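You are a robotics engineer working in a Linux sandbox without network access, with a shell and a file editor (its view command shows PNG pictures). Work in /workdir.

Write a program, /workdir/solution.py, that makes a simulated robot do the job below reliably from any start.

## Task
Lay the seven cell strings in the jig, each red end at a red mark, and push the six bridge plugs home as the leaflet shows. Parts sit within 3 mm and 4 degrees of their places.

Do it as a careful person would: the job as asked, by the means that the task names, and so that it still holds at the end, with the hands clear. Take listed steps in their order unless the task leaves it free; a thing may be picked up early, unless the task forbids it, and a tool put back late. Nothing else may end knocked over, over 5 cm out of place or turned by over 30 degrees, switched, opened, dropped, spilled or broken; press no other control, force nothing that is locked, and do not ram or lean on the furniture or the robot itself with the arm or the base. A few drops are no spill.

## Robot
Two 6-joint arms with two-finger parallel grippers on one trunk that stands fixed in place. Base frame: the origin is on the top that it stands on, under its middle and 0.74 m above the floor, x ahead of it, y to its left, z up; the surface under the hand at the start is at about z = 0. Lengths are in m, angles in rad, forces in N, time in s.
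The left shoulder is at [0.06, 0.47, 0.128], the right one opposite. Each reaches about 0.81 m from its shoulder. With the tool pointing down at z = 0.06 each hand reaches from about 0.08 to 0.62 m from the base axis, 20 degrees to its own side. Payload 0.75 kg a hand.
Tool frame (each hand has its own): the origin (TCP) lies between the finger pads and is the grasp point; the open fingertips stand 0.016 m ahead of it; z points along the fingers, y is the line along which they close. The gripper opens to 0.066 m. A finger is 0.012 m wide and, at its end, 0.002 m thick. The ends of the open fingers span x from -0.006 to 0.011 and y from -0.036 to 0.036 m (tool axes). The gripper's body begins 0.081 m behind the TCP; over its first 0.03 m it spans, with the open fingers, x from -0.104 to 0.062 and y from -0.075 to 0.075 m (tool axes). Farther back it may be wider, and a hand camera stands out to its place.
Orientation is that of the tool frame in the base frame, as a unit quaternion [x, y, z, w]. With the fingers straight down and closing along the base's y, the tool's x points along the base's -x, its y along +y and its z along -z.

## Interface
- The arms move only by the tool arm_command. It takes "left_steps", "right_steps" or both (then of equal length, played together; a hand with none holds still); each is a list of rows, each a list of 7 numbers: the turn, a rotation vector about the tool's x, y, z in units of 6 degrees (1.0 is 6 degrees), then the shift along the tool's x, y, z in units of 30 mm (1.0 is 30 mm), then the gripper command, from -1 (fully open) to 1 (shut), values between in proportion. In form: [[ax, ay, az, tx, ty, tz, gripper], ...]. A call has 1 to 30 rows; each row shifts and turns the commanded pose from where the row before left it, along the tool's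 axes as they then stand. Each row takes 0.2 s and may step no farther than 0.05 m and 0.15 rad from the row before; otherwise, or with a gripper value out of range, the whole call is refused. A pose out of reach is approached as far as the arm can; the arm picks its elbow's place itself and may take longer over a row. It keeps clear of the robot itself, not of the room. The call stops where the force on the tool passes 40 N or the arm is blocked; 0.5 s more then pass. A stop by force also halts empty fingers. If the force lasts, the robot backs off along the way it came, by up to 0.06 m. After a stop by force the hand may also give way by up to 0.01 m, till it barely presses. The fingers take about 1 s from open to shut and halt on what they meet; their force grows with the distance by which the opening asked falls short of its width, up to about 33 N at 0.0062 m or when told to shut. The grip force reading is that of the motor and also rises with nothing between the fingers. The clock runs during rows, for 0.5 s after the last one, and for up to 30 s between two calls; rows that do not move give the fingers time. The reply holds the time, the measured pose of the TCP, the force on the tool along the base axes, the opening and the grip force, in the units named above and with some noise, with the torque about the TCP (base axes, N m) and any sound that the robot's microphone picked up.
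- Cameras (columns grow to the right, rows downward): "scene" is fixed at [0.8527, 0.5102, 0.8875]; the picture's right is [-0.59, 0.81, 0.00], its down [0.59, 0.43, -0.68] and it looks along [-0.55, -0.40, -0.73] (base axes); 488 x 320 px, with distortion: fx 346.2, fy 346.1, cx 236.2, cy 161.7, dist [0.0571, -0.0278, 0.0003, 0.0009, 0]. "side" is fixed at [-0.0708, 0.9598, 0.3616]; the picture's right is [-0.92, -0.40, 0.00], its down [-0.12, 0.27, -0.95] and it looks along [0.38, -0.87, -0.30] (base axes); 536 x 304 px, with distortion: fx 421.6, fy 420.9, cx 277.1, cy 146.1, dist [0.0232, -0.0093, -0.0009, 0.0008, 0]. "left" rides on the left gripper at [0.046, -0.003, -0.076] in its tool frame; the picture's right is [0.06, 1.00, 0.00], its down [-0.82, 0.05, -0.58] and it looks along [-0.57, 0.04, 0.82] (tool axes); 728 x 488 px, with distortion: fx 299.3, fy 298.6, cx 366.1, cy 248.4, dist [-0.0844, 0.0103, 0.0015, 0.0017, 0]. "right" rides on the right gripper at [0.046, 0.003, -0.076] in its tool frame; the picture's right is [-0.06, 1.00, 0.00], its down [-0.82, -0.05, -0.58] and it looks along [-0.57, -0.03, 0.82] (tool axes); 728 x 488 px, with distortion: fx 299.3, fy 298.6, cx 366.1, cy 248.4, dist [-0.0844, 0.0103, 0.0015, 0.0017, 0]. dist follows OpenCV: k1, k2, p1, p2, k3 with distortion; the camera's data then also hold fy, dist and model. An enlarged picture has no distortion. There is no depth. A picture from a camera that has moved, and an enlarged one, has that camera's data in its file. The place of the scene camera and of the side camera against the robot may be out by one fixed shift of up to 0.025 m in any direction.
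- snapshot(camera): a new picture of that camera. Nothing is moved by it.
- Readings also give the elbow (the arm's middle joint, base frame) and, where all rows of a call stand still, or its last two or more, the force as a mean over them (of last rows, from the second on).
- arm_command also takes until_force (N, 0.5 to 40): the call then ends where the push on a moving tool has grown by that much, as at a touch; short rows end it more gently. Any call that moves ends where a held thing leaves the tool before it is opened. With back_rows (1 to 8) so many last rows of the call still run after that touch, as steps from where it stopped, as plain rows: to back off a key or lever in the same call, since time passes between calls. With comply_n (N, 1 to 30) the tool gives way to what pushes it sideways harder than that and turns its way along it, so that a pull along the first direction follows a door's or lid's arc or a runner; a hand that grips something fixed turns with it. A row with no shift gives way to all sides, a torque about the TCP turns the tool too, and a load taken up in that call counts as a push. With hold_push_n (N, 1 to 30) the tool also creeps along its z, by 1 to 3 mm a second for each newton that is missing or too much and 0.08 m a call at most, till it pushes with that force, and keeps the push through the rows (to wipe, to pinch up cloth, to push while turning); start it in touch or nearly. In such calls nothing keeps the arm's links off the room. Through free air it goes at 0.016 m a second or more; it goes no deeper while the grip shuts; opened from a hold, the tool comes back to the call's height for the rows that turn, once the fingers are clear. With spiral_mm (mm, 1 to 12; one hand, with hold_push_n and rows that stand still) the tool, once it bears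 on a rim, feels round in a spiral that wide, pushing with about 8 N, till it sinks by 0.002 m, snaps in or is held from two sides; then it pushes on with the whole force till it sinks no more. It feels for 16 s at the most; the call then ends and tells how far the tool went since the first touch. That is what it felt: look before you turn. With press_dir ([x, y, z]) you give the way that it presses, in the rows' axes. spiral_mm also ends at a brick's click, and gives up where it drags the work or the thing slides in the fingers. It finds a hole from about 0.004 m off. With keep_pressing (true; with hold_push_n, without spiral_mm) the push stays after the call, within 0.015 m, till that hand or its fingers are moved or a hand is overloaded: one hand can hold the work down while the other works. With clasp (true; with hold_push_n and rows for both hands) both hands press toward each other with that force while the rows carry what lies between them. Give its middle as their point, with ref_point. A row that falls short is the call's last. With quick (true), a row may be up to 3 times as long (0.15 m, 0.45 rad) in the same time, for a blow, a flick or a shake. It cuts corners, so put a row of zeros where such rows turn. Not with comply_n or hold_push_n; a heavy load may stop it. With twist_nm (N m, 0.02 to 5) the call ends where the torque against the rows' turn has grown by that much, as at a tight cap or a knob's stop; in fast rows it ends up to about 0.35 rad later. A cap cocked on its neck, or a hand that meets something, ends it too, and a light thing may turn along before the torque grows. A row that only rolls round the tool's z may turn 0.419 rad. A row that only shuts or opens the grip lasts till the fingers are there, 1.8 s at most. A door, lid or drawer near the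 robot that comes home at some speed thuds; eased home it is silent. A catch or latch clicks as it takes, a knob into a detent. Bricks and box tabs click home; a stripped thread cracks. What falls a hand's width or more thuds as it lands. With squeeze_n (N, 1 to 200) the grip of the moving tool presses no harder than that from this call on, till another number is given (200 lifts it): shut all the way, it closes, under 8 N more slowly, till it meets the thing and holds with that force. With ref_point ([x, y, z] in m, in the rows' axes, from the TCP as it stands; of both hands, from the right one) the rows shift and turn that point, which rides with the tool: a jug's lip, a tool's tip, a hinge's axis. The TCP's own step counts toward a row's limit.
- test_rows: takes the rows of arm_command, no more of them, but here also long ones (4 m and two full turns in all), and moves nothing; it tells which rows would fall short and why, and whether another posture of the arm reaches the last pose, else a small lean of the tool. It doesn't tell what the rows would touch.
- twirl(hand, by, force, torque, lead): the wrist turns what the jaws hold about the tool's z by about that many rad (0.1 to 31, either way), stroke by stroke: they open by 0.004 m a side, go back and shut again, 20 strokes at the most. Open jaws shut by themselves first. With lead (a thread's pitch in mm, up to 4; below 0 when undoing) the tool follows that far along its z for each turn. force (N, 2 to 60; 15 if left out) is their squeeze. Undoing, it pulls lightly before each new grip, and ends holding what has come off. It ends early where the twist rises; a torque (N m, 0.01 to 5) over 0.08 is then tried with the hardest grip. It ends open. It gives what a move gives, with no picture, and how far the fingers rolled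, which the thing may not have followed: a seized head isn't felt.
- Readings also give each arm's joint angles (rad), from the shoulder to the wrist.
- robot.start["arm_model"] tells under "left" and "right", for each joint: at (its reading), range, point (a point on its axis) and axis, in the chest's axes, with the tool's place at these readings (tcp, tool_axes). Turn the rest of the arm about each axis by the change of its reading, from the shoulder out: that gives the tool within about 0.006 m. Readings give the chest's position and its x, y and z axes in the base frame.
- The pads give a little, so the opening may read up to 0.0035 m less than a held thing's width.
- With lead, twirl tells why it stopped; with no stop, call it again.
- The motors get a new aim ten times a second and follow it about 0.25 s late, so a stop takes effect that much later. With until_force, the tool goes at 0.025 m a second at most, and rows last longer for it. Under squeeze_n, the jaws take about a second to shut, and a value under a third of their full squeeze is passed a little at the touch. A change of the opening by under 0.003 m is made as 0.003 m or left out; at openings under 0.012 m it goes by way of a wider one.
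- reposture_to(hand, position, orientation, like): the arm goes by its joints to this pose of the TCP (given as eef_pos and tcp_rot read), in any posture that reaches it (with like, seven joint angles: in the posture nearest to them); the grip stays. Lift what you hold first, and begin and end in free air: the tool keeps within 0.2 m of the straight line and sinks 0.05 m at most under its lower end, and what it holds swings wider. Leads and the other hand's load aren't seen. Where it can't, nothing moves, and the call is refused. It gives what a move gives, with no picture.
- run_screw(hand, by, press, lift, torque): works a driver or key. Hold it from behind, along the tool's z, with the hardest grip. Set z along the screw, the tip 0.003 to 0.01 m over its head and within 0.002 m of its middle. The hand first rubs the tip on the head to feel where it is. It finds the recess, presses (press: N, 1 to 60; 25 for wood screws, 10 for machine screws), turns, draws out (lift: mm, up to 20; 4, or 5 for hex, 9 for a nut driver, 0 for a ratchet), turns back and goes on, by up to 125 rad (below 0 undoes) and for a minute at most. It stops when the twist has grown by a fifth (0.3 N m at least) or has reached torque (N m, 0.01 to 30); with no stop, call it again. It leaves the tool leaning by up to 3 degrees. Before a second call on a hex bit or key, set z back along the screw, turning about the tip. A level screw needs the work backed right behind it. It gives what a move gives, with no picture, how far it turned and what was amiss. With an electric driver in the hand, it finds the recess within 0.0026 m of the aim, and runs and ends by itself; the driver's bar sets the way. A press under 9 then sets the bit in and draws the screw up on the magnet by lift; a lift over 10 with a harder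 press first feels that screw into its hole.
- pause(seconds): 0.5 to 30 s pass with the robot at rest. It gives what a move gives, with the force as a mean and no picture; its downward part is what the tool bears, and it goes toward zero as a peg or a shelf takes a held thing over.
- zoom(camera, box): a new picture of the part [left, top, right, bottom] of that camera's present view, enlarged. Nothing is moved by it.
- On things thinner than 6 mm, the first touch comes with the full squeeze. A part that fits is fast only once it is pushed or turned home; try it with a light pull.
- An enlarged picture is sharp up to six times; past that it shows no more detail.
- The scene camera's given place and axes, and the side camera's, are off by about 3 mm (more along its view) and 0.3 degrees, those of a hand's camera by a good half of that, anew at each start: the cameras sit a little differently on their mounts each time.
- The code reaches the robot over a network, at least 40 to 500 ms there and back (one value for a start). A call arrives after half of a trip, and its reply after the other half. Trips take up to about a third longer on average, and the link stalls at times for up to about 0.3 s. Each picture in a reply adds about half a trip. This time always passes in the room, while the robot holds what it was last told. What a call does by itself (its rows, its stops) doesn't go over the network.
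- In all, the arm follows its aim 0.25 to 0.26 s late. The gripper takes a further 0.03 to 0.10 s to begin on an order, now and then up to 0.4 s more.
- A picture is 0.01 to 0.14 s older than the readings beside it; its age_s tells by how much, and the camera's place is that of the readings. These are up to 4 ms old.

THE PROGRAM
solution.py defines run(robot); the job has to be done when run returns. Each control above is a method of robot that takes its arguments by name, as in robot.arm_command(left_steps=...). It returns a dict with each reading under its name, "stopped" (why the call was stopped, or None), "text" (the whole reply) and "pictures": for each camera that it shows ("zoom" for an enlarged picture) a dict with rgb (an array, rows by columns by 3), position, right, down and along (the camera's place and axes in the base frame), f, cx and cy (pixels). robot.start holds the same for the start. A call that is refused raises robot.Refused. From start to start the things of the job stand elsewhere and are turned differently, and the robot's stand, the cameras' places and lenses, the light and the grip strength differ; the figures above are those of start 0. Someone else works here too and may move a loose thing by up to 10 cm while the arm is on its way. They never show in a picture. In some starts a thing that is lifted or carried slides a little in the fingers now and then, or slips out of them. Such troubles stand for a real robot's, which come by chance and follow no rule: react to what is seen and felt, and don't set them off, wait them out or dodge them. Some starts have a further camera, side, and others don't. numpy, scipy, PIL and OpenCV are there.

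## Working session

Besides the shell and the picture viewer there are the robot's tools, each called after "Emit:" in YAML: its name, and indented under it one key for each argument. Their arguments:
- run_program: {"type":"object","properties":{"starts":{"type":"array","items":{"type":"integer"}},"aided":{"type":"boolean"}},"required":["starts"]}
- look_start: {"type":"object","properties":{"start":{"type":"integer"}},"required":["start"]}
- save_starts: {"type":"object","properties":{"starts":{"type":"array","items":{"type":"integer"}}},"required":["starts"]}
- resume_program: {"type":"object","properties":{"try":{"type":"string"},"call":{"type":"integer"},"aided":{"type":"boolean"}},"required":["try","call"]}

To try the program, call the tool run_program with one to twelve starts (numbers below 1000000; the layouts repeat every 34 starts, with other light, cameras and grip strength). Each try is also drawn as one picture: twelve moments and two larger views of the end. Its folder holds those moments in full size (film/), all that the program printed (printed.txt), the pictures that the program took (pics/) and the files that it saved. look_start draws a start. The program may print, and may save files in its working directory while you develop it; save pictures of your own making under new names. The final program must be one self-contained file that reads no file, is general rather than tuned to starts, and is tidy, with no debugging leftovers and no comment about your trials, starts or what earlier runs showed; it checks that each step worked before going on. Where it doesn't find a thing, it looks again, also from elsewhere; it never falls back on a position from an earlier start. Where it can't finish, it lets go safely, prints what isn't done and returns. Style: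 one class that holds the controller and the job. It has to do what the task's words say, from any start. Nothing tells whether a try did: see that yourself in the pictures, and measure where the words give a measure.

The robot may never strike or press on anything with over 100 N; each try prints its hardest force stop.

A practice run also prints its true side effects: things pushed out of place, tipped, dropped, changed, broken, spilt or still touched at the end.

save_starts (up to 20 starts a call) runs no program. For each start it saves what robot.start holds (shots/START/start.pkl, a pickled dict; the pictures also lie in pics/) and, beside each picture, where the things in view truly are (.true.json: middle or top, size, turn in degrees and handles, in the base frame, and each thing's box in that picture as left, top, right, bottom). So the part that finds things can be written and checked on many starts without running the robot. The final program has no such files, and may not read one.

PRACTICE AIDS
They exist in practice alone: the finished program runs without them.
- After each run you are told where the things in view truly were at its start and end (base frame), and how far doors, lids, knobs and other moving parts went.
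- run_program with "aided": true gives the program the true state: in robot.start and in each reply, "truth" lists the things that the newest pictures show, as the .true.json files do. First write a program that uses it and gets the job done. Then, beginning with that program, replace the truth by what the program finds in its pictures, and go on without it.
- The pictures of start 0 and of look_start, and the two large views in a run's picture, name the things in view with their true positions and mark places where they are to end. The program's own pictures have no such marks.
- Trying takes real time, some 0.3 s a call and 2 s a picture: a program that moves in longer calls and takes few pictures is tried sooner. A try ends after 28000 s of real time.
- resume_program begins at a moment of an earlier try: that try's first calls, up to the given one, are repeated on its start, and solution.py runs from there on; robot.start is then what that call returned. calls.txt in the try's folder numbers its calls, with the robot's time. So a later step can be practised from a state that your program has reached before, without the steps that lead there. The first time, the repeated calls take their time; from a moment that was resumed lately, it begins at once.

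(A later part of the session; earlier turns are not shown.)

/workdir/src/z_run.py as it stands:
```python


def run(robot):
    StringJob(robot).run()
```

```bash
cd /workdir && cat build.sh && wc -l src/*.py && cat src/a_geom.py
```

```text
#!/bin/bash
# usage: build.sh [dev tail]   -> solution.py
cd /workdir
cat src/[a-y]_*.py > job.py
if [ -n "$1" ]; then cat job.py dev/common.py dev/$1.py > solution.py; else cat job.py src/z_run.py > solution.py; fi
python3 -c "import ast;ast.parse(open('solution.py').read())"
  502 src/a_geom.py
  358 src/b_ctrl.py
  206 src/c_find.py
  221 src/d_plan.py
  269 src/e_work.py
  109 src/f_job.py
    4 src/z_run.py
 1669 total
"""Lays seven cell strings in the jig and pushes the six bridge plugs home.

Everything is found with the hand cameras, by fitting edge models of the parts to the pictures. Views of the jig
also calibrate the arms. Grasps and paths are chosen against a box model of what has been seen.
"""
from itertools import product
from types import SimpleNamespace

import cv2
import numpy as np
from scipy import ndimage
from scipy.optimize import least_squares
from scipy.spatial import ConvexHull
from scipy.spatial.transform import Rotation

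MM = 0.001
DEG = np.pi / 180
X, Y, Z = np.eye(3)
NIL = np.zeros(3)
SIGNS = (1, -1)
inv = np.linalg.inv
norm = np.linalg.norm

# The arm: links, the six joints among the seven readings, the ranges that plans may use, and N m per rad.
UPPER_ARM = np.array([0.0595, 0, 0.3])
FOREARM = 0.3
HAND = 0.2
JOINTS = [0, 1, 3, 4, 5, 6]
JOINT_LOW = np.array([-2.6, -1.5, 0.5, -2.4, 0.35, -2.95])
JOINT_HIGH = np.array([2.6, 1.15, 2.95, 2.4, 2.1, 2.95])
STIFFNESS = np.array([45, 250, 225, 10, 37, 10])
OPEN = 0.066
TIP = np.array([0.0035, 0, 0.016])

# The jig. Its frame lies in the middle of the rails' top, x along the lanes.
RAIL_HEIGHT = 0.023
RAIL_X = 0.104
LANE_PITCH = 0.045
LANE_DEPTH = 0.005
PIN_Y = 0.0095
CUBE_X = 0.075

# The parts: how many there are, how wide they are where the fingers take them, and the plug's depths.
COUNT = {'string': 7, 'plug': 6}
WIDTH = {'string': 0.018, 'plug': 0.03}
PIN_LENGTH = 0.015
PLUG_HEIGHT = 0.024
LOOSE = 0.009
HOLDER_HEIGHT = 0.022
HOVER = 0.035


# ---------------------------------------------------------------- geometry

def unit(v):
    return v / np.maximum(norm(v, axis=-1, keepdims=True), 1e-12)


def pose(shift=NIL, turn=NIL):
    """Pose matrices from shifts and rotation vectors."""
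    shift, turn = np.broadcast_arrays(np.asarray(shift, float), np.asarray(turn, float))
    out = np.zeros(shift.shape[:-1] + (4, 4))
    out[..., :3, :3] = Rotation.from_rotvec(turn.reshape(-1, 3).copy()).as_matrix().reshape(shift.shape + (3,))
    out[..., :3, 3] = shift
    out[..., 3, 3] = 1
    return out


def spin(axis, angle):
    return pose(NIL, np.multiply.outer(angle, axis))


def twist(frame):
    """Shift and rotation vector of poses, as six numbers each."""
    turn = Rotation.from_matrix(frame[..., :3, :3].reshape(-1, 3, 3)).as_rotvec()
    return np.concatenate([frame[..., :3, 3], turn.reshape(frame.shape[:-2] + (3,))], -1)


def untwist(six):
    return pose(six[..., :3], six[..., 3:])


def apply(frame, points):
    return np.asarray(points) @ np.swapaxes(frame[..., :3, :3], -1, -2) + (
        frame[:3, 3] if frame.ndim == 2 else frame[..., None, :3, 3])


def spread(frame, sigma):
    """Covariance of a pose that is uncertain by sigma (shifts, turns) along the axes of the given frame."""
    carry = np.kron(np.eye(2), frame[:3, :3])
    carry[:3, 3:] = np.cross(frame[:3, 3], frame[:3, :3].T).T
    return carry @ np.diag(np.square(sigma)) @ carry.T


def raised(frame, height):
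    return pose(height * Z) @ frame


def heading(frame):
    return np.arctan2(frame[1, 0], frame[0, 0])


def downward(position, yaw=0.0, lean=0.0):
    """Tool pose with the fingers down and the camera looking along yaw; lean swings the fingers that way."""
    return pose(position, yaw * Z) @ spin(Y, np.pi - lean)


def links(shoulder, q):
    """Elbow positions and tool poses for joint angles q."""
    upper = spin(Z, q[..., 0]) @ spin(Y, q[..., 1])
    fore = upper @ spin(Y, q[..., 2])
    tool = fore @ spin(Z, q[..., 3]) @ spin(Y, q[..., 4]) @ spin(Z, q[..., 5])
    elbow = shoulder + upper[..., :3, :3] @ UPPER_ARM
    tool[..., :3, 3] = elbow + FOREARM * fore[..., :3, 2] + HAND * tool[..., :3, 2]
    return elbow, tool


def joints_for(shoulder, tool, least_bend=0.2):
    """Joint angles for tool poses. A wrist that is out of reach is drawn in level."""
    wrist = tool[..., :3, 3] - HAND * tool[..., :3, 2] - shoulder
    upper, offset = norm(UPPER_ARM), np.arctan2(UPPER_ARM[0], UPPER_ARM[2])
    longest = upper ** 2 + FOREARM ** 2 + 2 * upper * FOREARM * np.cos(least_bend - offset)
    height = wrist[..., 2]
    radius = np.minimum(np.hypot(wrist[..., 0], wrist[..., 1]), np.sqrt(np.maximum(longest - height ** 2, 0)))
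    bend = np.arccos(np.clip((radius ** 2 + height ** 2 - upper ** 2 - FOREARM ** 2) / (2 * upper * FOREARM), -1, 1))
    waist = np.arctan2(wrist[..., 1], wrist[..., 0])
    lift = np.arctan2(radius, height) - np.arctan2(FOREARM * np.sin(bend), upper + FOREARM * np.cos(bend)) - offset
    m = spin(Y, -(lift + bend + offset)) @ spin(Z, -waist) @ tool
    return np.stack([waist, lift, bend + offset, np.arctan2(m[..., 1, 2], m[..., 0, 2]),
                     np.arccos(m[..., 2, 2].clip(-1, 1)), np.arctan2(m[..., 2, 1], -m[..., 2, 0])], -1)


def grid(xs, ys, zs, radius=0.0):
    """Balls (x, y, z, radius) on a grid that is given in millimetres."""
    return np.array([[x, y, z, radius] for x, y, z in product(xs, ys, zs)]) * MM


def finger_points(width, margin=0.0):
    """Outline of each of the two wedge-shaped fingers in the tool frame."""
    depth = np.array([0, 3, 7, 12, 18, 26, 36, 50, 66, 90]) * MM
    back, front = -0.0013 - 0.33 * depth - margin, 0.0083 + 0.3 * depth + margin
    inner = np.full_like(depth, width / 2 - margin)
    outer = width / 2 + 0.0022 + np.minimum(0.41 * depth, 0.012 + 0.14 * depth) + margin
    z = TIP[2] - depth + margin
    one = np.concatenate([np.c_[x, y, z] for x in (back, (back + front) / 2, front) for y in (inner, outer)])
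    return [one * [1, side, 1] for side in SIGNS]


def box_faces(half):
    return np.c_[np.r_[np.eye(3), -np.eye(3)], -np.r_[half, half]]


# ---------------------------------------------------------------- edge models
# A row is one sample of an edge: point, tangent, outward direction, normals of the faces before and behind it,
# weights of the picture's channels (red, green, blue, yellowness) that rise outward, and the rounding radius.

ANY = np.zeros(4)
DARK = np.array([0, 0.5, 0.5, 0])
BLUE = np.array([1, 0, 0, 0])
GOLD = np.array([0, 0, 1, 0])
YELLOW = np.array([0, 0, 0, -1])


def line(a, b, count, out, colour, front=NIL, back=NIL, radius=0.0, inset=0.15):
    a, b = np.array(a, float), np.array(b, float)
    steps = np.linspace(inset, 1 - inset, count) if count > 1 else [0.5] * count
    return [np.r_[a + k * (b - a), unit(b - a), out, front, back, colour, radius] for k in steps]


def patch(centre, a, b, colour, counts):
    """Border of an upward rectangle with half sides a and b."""
    return [row for u, v, count in ((a, b, counts[0]), (b, a, counts[1])) for s in SIGNS
            for row in line(centre + s * u - v, centre + s * u + v, count, unit(s * u), colour, Z, -Z, inset=0.2)]


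def ring(centre, radius, colour, count=10):
    rays = spin(Z, np.arange(count) * 2 * np.pi / count)[:, :3, 0]
    return [np.r_[centre + radius * u, np.cross(Z, u), u, Z, -Z, colour, 0] for u in rays]


def outline(centre, half, radius, colour, counts, bottom=True):
    """Silhouette of a box with rounded edges; counts are the samples on an edge along each axis."""
    rows, axes, core = [], np.eye(3), np.array(half) - radius
    for i, s, t in product(range(3), SIGNS, SIGNS):
        n1, n2 = s * axes[i - 1], t * axes[i - 2]
        middle = centre + (n1 + n2) * core
        if bottom or (n1 + n2)[2] >= 0:
            for front, back in ((n1, n2), (n2, n1)):
                rows += line(middle - axes[i] * core, middle + axes[i] * core, counts[i], n1 + n2, colour, front,
                             back, radius, 0.12)
    return rows


def lane_y(lane):
    return (lane - 3) * LANE_PITCH


def red_side(lane):
    return 1 if lane % 2 else -1


def socket_centres():
    """Middles of the socket pairs, those of the far rail first."""
    return [np.array([side * RAIL_X, lane_y(2 * k + 1 + side / 2), 0]) for side in SIGNS for k in range(3)]


def jig_edges():
    rows = []
    for side, lane in product(SIGNS, range(7)):
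        rows += patch(np.array([side * RAIL_X, lane_y(lane), 0]), 0.009 * X, 0.006 * Y, DARK, (3, 4))
    for centre, side in product(socket_centres(), SIGNS):
        rows += ring(centre + side * PIN_Y * Y, 0.0045, GOLD)
    return np.array(rows)


def string_edges():
    """Frame: middle of the board's underside, x toward the red end."""
    rows = outline(0.0015 * Z, (0.085, 0.02, 0.0015), 0.001, -BLUE, (10, 7, 0))
    for cell in range(4):
        rows += patch(np.array([(cell - 1.5) * 0.0327, 0, 0.003]), 0.0155 * X, 0.0184 * Y, BLUE, (5, 4))
    for end in SIGNS:
        top = np.array([end * CUBE_X, 0, 0.021])
        rows += outline(top - 0.009 * Z, (0.0081, 0.009, 0.009), 0.002, ANY, (3, 3, 3), bottom=False)
        for (u, v), s in product([(Y, X), (X, Y)][:2 if end > 0 else 1], SIGNS):
            u, v = s * 0.0051 * u, 0.00127 * v
            rows += line(top + u - v, top + u + v, 1, unit(u), -DARK, Z, -Z)
            for t in SIGNS:
                rows += line(top + 0.4 * u + t * v, top + u + t * v, 2, unit(t * v), -DARK, Z, -Z, inset=0.25)
    return np.array(rows)


def plug_edges():
    """Frame: middle of the body's underside, y from pin to pin, the pins along -z."""
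    rows = outline(0.0119 * Z, (0.00583, 0.01476, 0.0118), 0.0018, YELLOW, (4, 11, 9))
    rows += patch(0.0239 * Z, 0.00097 * X, 0.00946 * Y, BLUE, (6, 1))
    for side in SIGNS:
        root, end, tip = (np.array([0, side * PIN_Y, -depth]) for depth in (0.001, 0.0125, 0.0141))
        rows += line(root, end, 5, NIL, ANY, radius=0.00195) + line(end, root, 5, NIL, ANY, radius=0.00195)
        for u in (X, Y):
            rows += line(tip - u * MM, tip + u * MM, 1, -Z, ANY, radius=0.0007)
    return np.array(rows)


def finger_edges(width):
    rows = []
    for side in SIGNS:
        m = np.array([1, side, 1])
        front, back = np.array([0.0083, width / 2, TIP[2]]), np.array([-0.0013, width / 2, TIP[2]])
        outer = front + 0.0022 * Y
        rows += line(front * m, back * m, 5, [0, -side, 0.3], DARK, inset=0.2)
        rows += line(back * m, (back + [-0.011, 0.003, -0.03]) * m, 10, [-0.3, -side, 0], DARK, inset=0.1)
        rows += line(outer * m, (outer + [0.0062, 0.0124, -0.03]) * m, 10, [1, 0, 0.3], DARK, inset=0.1)
    return np.array(rows)


def leaflet_edges():
    """Frame: middle of the sheet's foot, z up the sheet."""
    corners = np.array([[0, -0.21, 0], [0, 0.21, 0], [0, 0.21, 0.297], [0, -0.21, 0.297]])
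    return np.array([row for a, b, out in zip(corners, np.roll(corners, -1, 0), (-Z, Y, Z, -Y))
                     for row in line(a, b, 24, out, -BLUE, inset=0.03)])


EDGES = {'jig': jig_edges(), 'string': string_edges(), 'plug': plug_edges(), 'leaflet': leaflet_edges(),
         'holder': np.array(outline(0.012 * Z, (0.09, 0.04, 0.01), 0.0005, -BLUE, (20, 10, 3)))}

# The boxes that each kind of thing is made of: centre and half size, in millimetres.
BOXES = {kind: np.array(boxes) * MM for kind, boxes in {
    'jig': [[0, 0, -14, 118, 166, 10], [0, 0, -21.5, 137, 166, 1.5],
            [102, 0, -11.5, 16, 166, 11.5], [-102, 0, -11.5, 16, 166, 11.5]],
    'string': [[0, 0, 1.5, 85, 20, 1.5], [75, 0, 12, 8, 9, 9], [-75, 0, 12, 8, 9, 9]],
    'plug': [[0, 0, 12, 6, 15, 12], [0, 9.5, -7.5, 2, 2, 7.5], [0, -9.5, -7.5, 2, 2, 7.5]],
    'holder': [[0, 0, 11, 90, 40, 11]],
    'leaflet': [[30, 0, 148, 30, 210, 149], [90, 0, 128, 30, 210, 98], [148, 0, 105, 28, 210, 45]],
}.items()}
LEAFLET_LEAN = 0.467

# The ways in which a plug can rest (lying, upright, on its side, on its top), with the height of its body's middle.
PLUG_RESTS = [(spin(Y, np.pi / 2), 0.006), (pose(), 0.034), (spin(X, np.pi / 2), 0.015), (spin(X, np.pi), 0.012)]
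TWINS = {'string': pose()[None], 'plug': spin(Z, np.array([0, np.pi]))}
MARKS = np.array([[red_side(lane) * RAIL_X, lane_y(lane), 0] for lane in range(7)])

# The cells of the map of the table.
CELL = 0.005
CELLS = np.stack(np.meshgrid(np.arange(0, 0.9, CELL), np.arange(-0.8, 0.8, CELL), [0.0], indexing='ij'), -1)[:, :, 0]


def corners(kind, frame, margin=0.0):
    signs = np.array(list(product(SIGNS, repeat=3)))
    return np.concatenate([apply(frame, box[:3] + (box[3:] + margin) * signs) for box in BOXES[kind]])


def string_grasps():
    """Tool poses in the string's frame, each with a cost: at either cube, best with the camera along the string."""
    return [(downward([end * CUBE_X, 0, 0.007], np.pi * ((end > 0) != outward), lean * DEG) @ pose(-TIP),
             abs(lean) / 60 + 0.8 * outward)
            for end, outward, lean in product(SIGNS, (False, True), (0, 12, -12, 25, -25))]


def plug_grasps():
    """Tool poses in the plug's frame, each with a cost: across its width, best where the camera sees its tilt well."""
    costs = {0: 0.15, 20: 0, 35: 0.15, 45: 0.7, 50: 1.6, -20: 0.8, -35: 0.3, -42: 0.2, -50: 0.2}
    costs.update({lean: 0.4 for lean in (70, 90, 110, 125, 140, -60, -90, -115)})
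    out = []
    for lean, cost in costs.items():
        beyond = np.sign(lean) * min(0.0047 - 0.0048 * abs(np.cos(lean * DEG)), 0.003 * abs(np.sin(lean * DEG)))
        out += [(downward([beyond, 0, height], 0, lean * DEG) @ pose(-TIP), cost + 0.2 * (height > 0.012))
                for height in ((0.011, 0.015) if abs(lean) < 60 else (0.012,))]
    return out


GRASPS = {'string': string_grasps(), 'plug': plug_grasps()}

# Balls on the gripper's body (bar, camera, housing, wrist) and on the things that it carries.
HAND_BALLS = np.concatenate([
    grid((-22, 0, 22), range(-66, 67, 22), (-92, -110), 15),
    grid((36, 54), (-13, 13), (-80, -98), 12),
    grid(range(-94, -30, 20), (-13, 13), (-103, -122), 14),
    grid((0,), (0,), (-135, -165, -200), 45)])
CARRIED_BALLS = {
    'string': np.r_[grid(range(-84, 85, 12), (-19, 0, 19), (1,), 1), grid((-75, 75), (0,), (12,), 11)],
    'plug': np.r_[grid((-4, 4), (-13, 0, 13), (2, 12, 22), 2), grid((0,), (-9.5, 9.5), (-7, -13), 2)]}


def box_distance(points, frame, half):
    beyond = abs((points - frame[:3, 3]) @ frame[:3, :3]) - half
    return norm(np.maximum(beyond, 0), axis=-1) + np.minimum(beyond.max(-1), 0)


def ball_clearance(centres, radii, boxes, most=0.03):
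    """For each set of balls, the least gap to the boxes (frame, half size), as far as it is under most."""
    middle = centres.mean(1)
    extent = (norm(centres - middle[:, None], axis=2) + radii).max(1)
    gap = np.full(len(centres), most)
    for frame, half in boxes:
        near = np.flatnonzero(box_distance(middle, frame, half) - extent < gap)
        if len(near):
            gap[near] = np.minimum(gap[near], (box_distance(centres[near], frame, half) - radii).min(1))
    return gap


# ---------------------------------------------------------------- pictures

def camera_pose(picture):
    u, _, v = np.linalg.svd(np.stack([picture['right'], picture['down'], picture['along']], 1))
    out = pose(picture['position'])
    out[:3, :3] = u @ v
    return out


def project(view, points):
    """Pixels of points that are given in the camera's frame."""
    depth = np.maximum(points[..., 2], 1e-4)
    x, y = (points[..., 0] / depth).clip(-2, 2), (points[..., 1] / depth).clip(-2, 2)
    k1, k2, p1, p2, k3 = view.dist
    r = x * x + y * y
    gain = 1 + r * (k1 + r * (k2 + r * k3))
    return np.stack([x * gain + 2 * p1 * x * y + p2 * (r + 2 * x * x),
                     y * gain + p1 * (r + 2 * y * y) + 2 * p2 * x * y], -1) * view.focal + view.centre


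def cast(view, pixels, height):
    """Where the rays through pixels meet a level plane."""
    flat = ((np.asarray(pixels, float) - view.centre) / view.focal).reshape(-1, 1, 2)
    flat = cv2.undistortPointsIter(flat, np.eye(3), view.dist, None, None, (3, 30, 1e-9)).reshape(-1, 2)
    rays = np.c_[flat, np.ones(len(flat))] @ view.pose[:3, :3].T
    return view.pose[:3, 3] + rays * (height - view.pose[2, 3]) / np.minimum(rays[:, 2:], -1e-3)


def in_frame(view, points, border=5):
    pixels, size = project(view, points), np.array(view.image.shape[1::-1])
    return ((points[..., 2] > 0.02) & (norm(points[..., :2], axis=-1) < 1.7 * points[..., 2])
            & (pixels > border).all(-1) & (pixels < size - border).all(-1))


def hidden(points, solids):
    """Which points lie behind convex solids (frame, faces), all in the camera's frame."""
    out = np.zeros(len(points), bool)
    ends = points - 0.0015 * unit(points)
    for frame, faces in solids:
        normals = faces[:, :3] @ frame[:3, :3].T
        slope = ends @ normals.T + 1e-15
        hit = (normals @ frame[:3, 3] - faces[:, 3]) / slope
        out |= np.where(slope < 0, hit, 0).max(1).clip(0) < np.where(slope > 0, hit, 1).min(1).clip(None, 1)
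    return out


def sample(image, pixels):
    flat = pixels.reshape(len(pixels), -1, 2).astype(np.float32)
    return cv2.remap(image, flat, None, cv2.INTER_LINEAR).reshape(pixels.shape[:-1] + (-1,))


def contour(frame, edges):
    """Points of the edges as a camera at the origin sees them, and their outward normals."""
    points = apply(frame, edges[:, :3])
    out = unit(np.cross(edges[:, 3:6] @ frame[:3, :3].T, points))
    out *= np.where((out * (edges[:, 6:9] @ frame[:3, :3].T)).sum(1) < -1e-9, -1, 1)[:, None]
    return points + out * edges[:, 19:], out


def visible(view, frame, model, solids):
    """The edge samples of a model that neither the solids nor the model's own boxes hide."""
    edges, solids = model.edges, solids + [(frame @ pose(box[:3]), box_faces(box[3:])) for box in model.boxes]
    eye = inv(frame)[:3, 3] - edges[:, :3]
    edges = edges[((edges[:, 9:12] * eye).sum(1) >= 0) & ((edges[:, 12:15] * eye).sum(1) <= 0)
                  & (abs((edges[:, 3:6] * unit(eye)).sum(1)) < 0.97)]
    edges = edges[in_frame(view, contour(frame, edges)[0])]
    return edges[~hidden(contour(frame, edges)[0], solids)]


def edge_pixels(view, frame, edges):
    points, out = contour(frame, edges)
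    pixels = project(view, points)
    along = unit(project(view, points + 1e-4 * edges[:, 3:6] @ frame[:3, :3].T) - pixels)
    across = np.c_[along[:, 1], -along[:, 0]]
    across *= np.sign((across * (project(view, points + 1e-4 * out) - pixels)).sum(1))[:, None]
    return points, pixels, across


def edge_strength(gradient, colour):
    """The rise of the weighted channels; with no weights, any change, of hue more than of brightness."""
    change = 1.3 * gradient[..., :3] - 0.9 * gradient[..., :3].mean(-1, keepdims=True)
    return np.where(colour.any(-1), (gradient * colour).sum(-1), norm(change, axis=-1))


def find_edges(view, pixels, across, colour, reach):
    """Distance to the strongest matching edge across each sample, and whether there is one."""
    steps = np.arange(-reach - 2, reach + 2.1, 0.5)
    beside = np.array([-1.5, 0, 1.5])[:, None] * np.c_[-across[:, 1], across[:, 0]][:, None, None]
    profile = sample(view.image, (pixels[:, None] + steps[:, None] * across[:, None])[:, :, None] + beside).mean(2)
    strength = edge_strength(2 * ndimage.gaussian_filter1d(profile, 2.0, axis=1, order=1), colour[:, None])
    best = strength[:, 4:-4].argmax(1) + 4
    a, b, c = (strength[np.arange(len(best)), best + k] for k in (-1, 0, 1))
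    offset = steps[best] + 0.25 * np.clip((a - c) / np.minimum(a - 2 * b + c, -1e-6), -2, 2)
    return offset, (b > 2.5) & (b >= a) & (b >= c)


def best_shift(view, frame, edges, reach):
    """The shift of the whole model in the picture, up to reach pixels, that meets most edges, and its score."""
    step = max(2, int(np.ceil(reach / 12)))
    if step not in view.smoothed:
        view.smoothed[step] = cv2.GaussianBlur(view.image, (0, 0), 0.7 * step)
    smooth = view.smoothed[step]
    _, pixels, across = edge_pixels(view, frame, edges)
    shifts = step * np.mgrid[-12:13, -12:13].reshape(2, -1).T
    shifts = shifts[norm(shifts, axis=1) <= reach]
    at, half = pixels[:, None] + shifts, 0.5 * step * across[:, None]
    strength = edge_strength(sample(smooth, at + half) - sample(smooth, at - half), edges[:, None, 15:19])
    score = np.tanh(strength / 12).sum(0) / (len(edges) + 10)
    return shifts[score.argmax()], score.max()


def fit_edges(view, frame, model, solids, covariance, search=0.0):
    """Refines a model's pose in the camera's frame; search is how far off (m) it may be across the picture.

    Gives the pose, the share and the number of the visible samples that match, and what the picture alone
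    tells about the pose as an information matrix.
    """
    result = SimpleNamespace(frame=frame, share=0.0, count=0, seen=0, information=np.zeros((6, 6)))
    prior, precision, scale = frame, inv(covariance), (view.focal[0] / 300) ** 0.7
    for k, reach in enumerate(scale * np.array([5, 4, 3, 2, 1.5, 1.5])):
        if k in (0, 1, 4):
            seen = visible(view, frame, model, solids)
            if len(seen) < 12:
                return result
        points, pixels, across = edge_pixels(view, frame, seen)
        shift = np.zeros(2)
        if search and k == 0:
            shift = best_shift(view, frame, seen, search * view.focal[0] / points[:, 2].mean())[0]
        offset, found = find_edges(view, pixels + shift, across, seen[:, 15:19], reach)
        offset += across @ shift
        slope = ((project(view, points[:, None] + 1e-5 * frame[:3, :3].T) - pixels[:, None]) * across[:, None]).sum(2)
        jacobian = np.c_[slope, np.cross(seen[:, :3], slope)] / 1e-5
        strayed, miss = twist(inv(prior) @ frame), offset - across @ shift
        for _ in range(4):
            weight = found / (1 + (3 * miss / reach) ** 2) / (0.7 * scale) ** 2
            information = jacobian.T @ (jacobian * weight[:, None])
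            step = np.linalg.solve(information + precision, jacobian.T @ (weight * offset) - precision @ strayed)
            miss = offset - jacobian @ step
        frame = frame @ untwist(step)
    good = found & (abs(miss) < 0.8 * scale)
    return SimpleNamespace(frame=frame, share=good.mean(), count=good.sum(), seen=len(seen), information=information)


def colours(pixels):
    """Which pixels are red, yellow, teal (the table) and white, and how blue each is."""
    r, g, b, yellowness = np.moveaxis(pixels, -1, 0)
    total = r + g + b + 30
    return SimpleNamespace(
        red=((r - np.maximum(g, b)) / total > 0.1) & (g < 1.35 * b + 8), yellow=yellowness > 55,
        teal=((g - r) / total > 0.055) & ((b - g) / total < 0.04), blue=(b - g) / total,
        white=(abs(g - r) / total < 0.04) & (abs(b - g) / total < 0.06) & (total > 280))


def patch_middles(mask):
    """The innermost pixels of the patches of a mask and their distances from the border, the widest first."""
    depth = ndimage.gaussian_filter(ndimage.distance_transform_edt(
        ndimage.binary_fill_holes(ndimage.binary_closing(mask))), 1.5)
    rows, columns = np.nonzero((depth == ndimage.maximum_filter(depth, 9)) & (depth > 1.2))
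    order = np.argsort(-depth[rows, columns])
    return np.c_[columns, rows][order].astype(float), depth[rows, columns][order]
```

```bash
cd /workdir && cat src/b_ctrl.py
```

```text
class StringJob:
    """Controller of the two arms, and the job."""

    def __init__(self, robot):
        self.robot = robot
        self.reply = robot.start
        self.left, self.right = self.arms = [self.new_arm(name) for name in ('left', 'right')]
        self.things = []
        self.jig = None
        self.sightings = []
        self.failures = []
        self.snaps = 0
        self.set_goals()
        self.teal, self.white = np.zeros((2,) + CELLS.shape[:2], bool)
        self.wall = self.right.shoulder[1] - 0.1
        self.read(robot.start)
        for arm in self.arms:
            arm.aim = arm.q.copy()

    # ------------------------------------------------------------ moving

    def new_arm(self, name):
        """An arm's state. Joint angles are signed so that both arms have the same kinematics.

        q is what the motors read and aim what they were told; offset turns q into the true angles. bias is the sag
        that has been learnt at the present place, and jig is where the arm has last seen the jig from there.
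        """
        start = self.robot.start
        side = 1 if name == 'left' else -1
        tool = pose(start[name + '_eef_pos'], Rotation.from_quat(start[name + '_tcp_rot']).as_rotvec())
        mount = inv(tool) @ camera_pose(start['pictures'][name])
        return SimpleNamespace(
            name=name, side=side, shoulder=np.array([0.06, side * 0.47, 0.128]),
            sign=np.array([-side, 1, 1, -side, 1, -side]), offset=np.zeros(6), read_mount=mount, mount=mount,
            bias=np.zeros(6), short=np.zeros(6), opening=OPEN, held=None, grip=None, jig=None,
            lens=self.new_view(start['pictures'][name]))

    def other(self, arm):
        return self.left if arm is self.right else self.right

    def read(self, reply):
        self.reply = reply
        self.snaps += 'snap' in reply['text']
        for arm in self.arms:
            arm.q = np.array(reply[arm.name + '_joint angles'])[JOINTS] * arm.sign
            arm.width = reply[arm.name + '_grip_width']
            arm.force = np.array(reply[arm.name + '_force'])
            if arm.held and arm.width < 0.004:
                arm.held.pose, arm.held.lost = self.where(arm.held), True
                arm.held = None

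    @staticmethod
    def tool(arm):
        """The true pose of the tool."""
        return links(arm.shoulder, arm.q + arm.offset)[1]

    def play_rows(self, arm, steps, **options):
        """Sends steps (shift and turn in the tool's axes) with the arm's present opening."""
        rows = np.c_[steps[:, 3:] / (6 * DEG), steps[:, :3] / 0.03, np.full(len(steps), 1 - 2 * arm.opening / OPEN)]
        self.read(self.robot.arm_command(**{arm.name + '_steps': rows.tolist()}, **options))
        return self.reply

    def send(self, arm, aims):
        """Plays joint aims, with rows put in where they lie far apart. Tells whether the arm came to their end."""
        aims = np.vstack([arm.aim, aims])
        parts = np.ceil(self.lengths(arm, aims) / 0.039).astype(int)
        aims = np.vstack([np.linspace(a, b, count + 1)[1:] for a, b, count in zip(aims, aims[1:], parts)])
        for first in range(0, len(aims), 30):
            frames = links(arm.shoulder, np.vstack([arm.aim, aims[first:first + 30]]))[1]
            stopped = self.play_rows(arm, twist(inv(frames[:-1]) @ frames[1:]))['stopped']
            arm.aim = aims[first:first + 30][-1].copy()
            sag, friction = self.play(arm, arm.q)
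            if stopped or (abs(arm.aim - arm.q - sag) - friction).max() > 0.04:
                self.resync(arm)
                return False
        return True

    @staticmethod
    def torques(arm, q, point, force):
        """What the joints must give, at true angles q, for a point of the tool to push straight down."""
        heights = links(arm.shoulder, q[..., None, :] + 1e-6 * np.eye(7, 6, -1))[1][..., 2, :] @ np.r_[point, 1]
        return force * (heights[..., :1] - heights[..., 1:]) / 1e-6

    def wipe(self, arm, point, force, way):
        """Bears down with a point of the tool, which is in touch, and keeps that up along a level way."""
        start = self.tool(arm)
        path = self.timed(arm, self.straight(arm, start, pose(way) @ start), 0.005)
        sag, friction = self.play(arm, path - arm.offset)
        aims = path - arm.offset + sag + self.torques(arm, path, point, force) / STIFFNESS
        self.send(arm, np.vstack([aims[:1], aims[:1], aims + friction * np.sign(np.gradient(path, axis=0))]))
        self.resync(arm)

    def press(self, arm, point, forces, floor=0.0):
        """Pushes straight down with a point of the tool, force by force, till it is at a floor or something snaps.

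        Each joint's aim leads by the torque that the force asks of it, so that no side load comes of the push.
        Tells whether there was a snap.
        """
        start, lead, snaps = self.tool(arm), arm.aim - arm.q, self.snaps
        for force in forces:
            height = apply(self.tool(arm), point)[2]
            if height < floor:
                break
            q = joints_for(arm.shoulder, raised(start, height - apply(start, point)[2]))
            torque, q = self.torques(arm, q, point, force), q - arm.offset
            sag, friction = self.play(arm, q)
            share = np.tanh(abs(torque) / 0.5)
            aim = q + torque / STIFFNESS + (1 - share) * lead + share * (sag + np.sign(torque) * friction)
            frames = links(arm.shoulder, np.linspace(arm.aim, aim, 4)[[0, 1, 2, 3, 3]])[1]
            arm.aim = aim
            if self.play_rows(arm, twist(inv(frames[:-1]) @ frames[1:]))['stopped'] or self.snaps > snaps:
                break
        self.resync(arm)
        return self.snaps > snaps

    @staticmethod
    def lengths(arm, path):
        """The length of each step of a joint path in metres, with turns counted in."""
        frames = links(arm.shoulder, path)[1]
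        steps = twist(inv(frames[:-1]) @ frames[1:])
        return np.max([norm(steps[:, :3], axis=1), 0.28 * norm(steps[:, 3:], axis=1),
                       0.2 * abs(np.diff(path, axis=0)).max(1)], 0) + 1e-9

    def timed(self, arm, path, pace):
        """Spaces a joint path into rows of about pace metres that start and end gently."""
        length = np.r_[0, np.cumsum(self.lengths(arm, path))]
        count = int(length[-1] / pace) + 3
        speed = np.minimum(np.minimum(np.arange(count), np.arange(count)[::-1]) + 0.5, 2)
        at = np.cumsum(speed) / speed.sum() * length[-1]
        return np.stack([np.interp(at, length, path[:, j]) for j in range(6)], 1)

    def resync(self, arm):
        """Gives the arm an absolute aim where it stands; rows only ever shift the aim."""
        aim = arm.q + self.play(arm, arm.q)[0]
        frame = links(arm.shoulder, aim)[1]
        try:
            self.read(self.robot.reposture_to(
                hand=arm.name, position=frame[:3, 3].tolist(), like=np.insert(aim * arm.sign, 2, 0).tolist(),
                orientation=Rotation.from_matrix(frame[:3, :3]).as_quat().tolist()))
            arm.aim = aim
        except self.robot.Refused:
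            arm.aim = arm.q.copy()

    @staticmethod
    def play(arm, q):
        """By how much the aim has to lead each joint against its sag, and by how much more against its friction."""
        radius = norm(UPPER_ARM) * np.sin(q[..., 1:2] + 0.2) + FOREARM * np.sin(q[..., 1:2] + q[..., 2:3])
        shoulder = np.eye(6)[1] * radius
        return (arm.bias + np.array([0, 0, -10, 0, 1, 0]) * 0.001 - 0.039 * shoulder,
                np.array([5.3, 1, 7, 2.5, 2.5, 5.5]) * 0.001 + 0.027 * shoulder)

    def travel(self, arm, legs, pace=0.03):
        """Runs along legs of true joint angles."""
        arm.bias, arm.jig = 0.5 * arm.bias, None
        path = np.vstack([self.timed(arm, leg - arm.offset, pace) for leg in legs])
        sag, friction = self.play(arm, path)
        return self.send(arm, path + sag + friction * np.tanh(np.diff(path, axis=0, prepend=arm.q[None]) / 0.003))

    def straight(self, arm, start, goal, count=12):
        """True joint angles along the straight line between two tool poses."""
        frames = start @ untwist(np.outer(np.linspace(0, 1, count), twist(inv(start) @ goal)))
        return np.unwrap(joints_for(arm.shoulder, frames), axis=0)

    def glide(self, arm, goal, pace=0.008, least=0.002):
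        """A slow, straight move in which each joint's aim leads by that joint's play.

        Joints that would turn by less than least are left alone. What the others fall short by is learnt.
        """
        path = self.timed(arm, self.straight(arm, self.tool(arm), goal) - arm.offset, pace)
        way = path[-1] - arm.q
        moving = abs(way) > least
        sag, friction = self.play(arm, path[-1])
        aims = np.where(moving, path + sag + np.sign(way) * friction, arm.aim)
        if not self.send(arm, np.vstack([aims, aims[-1]])):
            return False
        arm.short = moving * (path[-1] - arm.q)
        return True

    def shift(self, arm, way, pace=0.008):
        return self.glide(arm, pose(way) @ self.tool(arm), pace)

    def settle(self, arm, goal, tolerance=0.0008, tries=5, points=TIP):
        """Brings the tool to a pose in free air, if it can till the given points of it are within the tolerance."""
        def miss():
            way = apply(goal, points) - apply(self.tool(arm), points)
            return norm(way.reshape(-1, 3) * [1, 1, 0.5], axis=1).max()

        for _ in range(tries):
            if miss() < tolerance:
                break
            if not self.glide(arm, goal, least=np.array([1, 1.2, 1.5, 3, 3, 3]) * 0.001):
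                return False
            arm.bias = (arm.bias + 0.55 * arm.short).clip(-0.02, 0.02)
        if miss() > 0.004:
            arm.bias *= 0
            self.resync(arm)
        return miss() < 0.004

    def set_opening(self, arm, opening):
        arm.opening = opening
        return self.send(arm, np.tile(arm.aim, (3, 1)))

    # ------------------------------------------------------------ seeing

    @staticmethod
    def new_view(picture):
        rgb = picture['rgb'].astype(np.float32)
        r, g, b = cv2.split(rgb)
        yellowness = 300 * (np.minimum(r, 1.2 * g) - b) / (r + g + b + 30)
        return SimpleNamespace(image=np.dstack([rgb, yellowness]), dist=np.array(picture.get('dist', np.zeros(5))),
                               focal=np.array([picture['f'], picture.get('fy', picture['f'])]),
                               centre=np.array([picture['cx'], picture['cy']]), smoothed={})

    def look(self, arm, around=None):
        """A picture from the hand's camera; enlarged to take in the points around, if they are given."""
        if around is None:
            picture = self.robot.snapshot(camera=arm.name)['pictures'][arm.name]
        else:
            size = np.array(arm.lens.image.shape[1::-1])
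            pixels = project(arm.lens, apply(inv(self.tool(arm) @ arm.mount), around))
            half = size / 2 * np.clip((np.ptp(pixels, axis=0) / size).max(), 1 / 6, 0.95)
            middle = np.clip((pixels.min(0) + pixels.max(0)) / 2, half, size - half)
            box = np.r_[middle - half, middle + half].astype(int).tolist()
            picture = self.robot.zoom(camera=arm.name, box=box)['pictures']['zoom']
        view = self.new_view(picture)
        view.arm = arm
        view.q = joints_for(arm.shoulder, camera_pose(picture) @ inv(arm.read_mount))
        view.pose = links(arm.shoulder, view.q + arm.offset)[1] @ arm.mount
        view.fingers = [(inv(arm.mount), ConvexHull(p).equations) for p in finger_points(arm.width, 0.001)]
        return view

    def solids(self, view, subject=None):
        """What can hide an edge of the subject in a view, apart from itself, in the camera's frame."""
        found = list(view.fingers)
        for thing in self.things:
            if thing is not subject and not thing.lost:
                frame = inv(view.pose) @ self.where(thing)
                found += [(frame @ pose(box[:3]), box_faces(box[3:] + 0.0005)) for box in BOXES[thing.kind]]
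        return found

    def model(self, thing, guess):
        """A thing's edges and the boxes by which it hides them; what an upright plug stands in hides its pins."""
        boxes = list(BOXES[thing.kind] - np.repeat([0, 0.0008], 3))
        if thing.kind == 'plug' and guess[2, 2] > 0.9 and not any(arm.held is thing for arm in self.arms):
            boxes.append(np.array([0, 0, -0.0102, 0.02, 0.03, 0.01]))
        return SimpleNamespace(edges=EDGES[thing.kind], boxes=boxes)

    def where(self, thing):
        for arm in self.arms:
            if arm.held is thing:
                return self.tool(arm) @ arm.grip
        return thing.pose

    def fit(self, view, thing, guess, sigma, search=0.0, doubt=1.0):
        """Fits a thing from a guess that is uncertain by sigma along the base's axes; doubt scales the camera's."""
        frame = inv(view.pose) @ guess
        upright = inv(guess) @ pose(guess[:3, 3])
        covariance = spread(upright, sigma) + spread(inv(frame), doubt * np.repeat([0.002, 0.005], 3))
        result = fit_edges(view, frame, self.model(thing, guess), self.solids(view, thing), covariance, search)
        result.pose, result.worth = view.pose @ result.frame, result.count - 1.5 * (result.seen - result.count)
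        return result

    # ------------------------------------------------------------ calibrating

    def find_fingertips(self, arm):
        """Corrects the camera's place on the hand by where it sees the open fingers."""
        view = self.look(arm)
        covariance = np.diag(np.repeat([0.003, 0.0005], 3) ** 2)
        fingers = SimpleNamespace(edges=finger_edges(arm.width), boxes=[])
        result = fit_edges(view, inv(arm.mount), fingers, [], covariance, 0.006)
        if result.share > 0.6:
            arm.mount = inv(result.frame)
        return result.share > 0.6

    def find_jig(self, view):
        """Looks for the pattern of the red marks among the red patches of a view."""
        pixels = patch_middles(colours(view.image).red)[0][:30]
        if len(pixels) < 4:
            return None
        spots = cast(view, pixels, RAIL_HEIGHT)
        jig, best = self.jig or SimpleNamespace(kind='jig'), None
        for a, b, lane in product(spots, spots, range(5)):
            way = b - a
            if abs(way[1] - 2 * LANE_PITCH) > 0.02 or abs(way[0]) > 0.04:
                continue
            guess = pose(a, np.arctan2(-way[0], way[1]) * Z) @ pose(-MARKS[lane])
            gaps = norm(apply(guess, MARKS)[:, None] - spots, axis=2)
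            near = gaps.min(1) < 0.04
            if near.sum() < 4:
                continue
            frame, matched = inv(view.pose) @ guess, pixels[gaps.argmin(1)[near]]
            nudge = least_squares(lambda x: np.r_[
                (project(view, apply(untwist(x) @ frame, MARKS[near])) - matched).ravel(), x[:3] / 0.02, x[3:] / 0.06],
                np.zeros(6), loss='soft_l1', x_scale=0.01).x
            result = self.fit(view, jig, view.pose @ untwist(nudge) @ frame, np.repeat([0.01, 0.05], 3))
            if result.worth > (best.worth if best else 60):
                best = result
        return best

    def calibrate(self, view, result):
        """Adds a sighting of the jig, and solves all sightings for the joints' offsets and the jig's place."""
        def jig_pose(x):
            return pose([x[12], x[13], RAIL_HEIGHT + x[15]], x[14] * Z)

        def misses(x):
            out = [x[:12] / 0.04, x[15:] / 0.002]
            for arm, offset in zip(self.arms, x[:12].reshape(2, 6)):
                own = [s for s in self.sightings if s.arm is arm]
                if own:
                    cameras = links(arm.shoulder, np.array([s.q for s in own]) + offset)[1] @ arm.mount
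                    seen = cameras @ np.array([s.frame for s in own])
                    out += [s.weight @ miss for s, miss in zip(own, twist(inv(jig_pose(x)) @ seen))]
            return np.concatenate(out)

        covariance = inv(result.information + 100 * np.eye(6)) + spread(inv(result.frame), np.repeat([0.0006, 0.0015], 3))
        self.sightings.append(SimpleNamespace(arm=view.arm, q=view.q, frame=result.frame,
                                              weight=np.linalg.cholesky(inv(covariance)).T))
        start = np.r_[self.left.offset, self.right.offset, self.jig.pose[:2, 3], heading(self.jig.pose), 0]
        x = least_squares(misses, start, loss='soft_l1', f_scale=2, x_scale=0.01, max_nfev=15).x
        self.left.offset, self.right.offset = x[:6], x[6:12]
        self.jig.pose = jig_pose(x)

    def circle_jig(self, arm):
        """Views the jig from several sides and calibrates the arm by what it sees. Gives the views."""
        views = []
        for x, y, z, yaw, lean in ((-0.13, 0.12, 0.09, 0, 0), (-0.08, 0.15, 0.13, -45, 20), (0, 0.24, 0.12, -90, 0),
                                   (0.01, 0.1, 0.14, -155, 0), (-0.12, 0.05, 0.12, 20, -15)):
            tool = downward(apply(self.jig.pose, [x, arm.side * y, z]), arm.side * yaw * DEG, lean * DEG)
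            tools = pose(np.outer(np.arange(5), [0.015, -arm.side * 0.02, 0])) @ tool
            if any(self.go(arm, tool) for tool in tools[self.roomy(arm, tools)]):
                view = self.look(arm)
                result = self.fit(view, self.jig, self.jig.pose, np.full(6, 1e-4), 0.015, 4)
                if result.share > 0.6:
                    self.calibrate(view, result)
                    views.append(view)
        return views

    def learn_arm(self, arm):
        """Finds the jig with an arm and calibrates the arm, anew from elsewhere if need be. Gives the views."""
        self.park(self.other(arm))
        for x, y, z in ((0.19, 0.05, 0.2), (0.25, 0.1, 0.25), (0.16, 0.12, 0.17), (0.28, 0.0, 0.2)):
            self.go(arm, downward([x, arm.side * y, z]))
            self.find_fingertips(arm)
            first = self.look(arm)
            result = self.find_jig(first)
            if result is None:
                continue
            self.jig = self.jig or self.add('jig', result.pose)
            if not self.sightings:
                self.jig.pose = result.pose
            self.calibrate(first, result)
            views = [first] + self.circle_jig(arm)
            if len(views) > 3:
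                for view in views:
                    view.pose = links(arm.shoulder, view.q + arm.offset)[1] @ arm.mount
                return views
            self.sightings, arm.offset = [s for s in self.sightings if s.arm is not arm], np.zeros(6)
        return []
```

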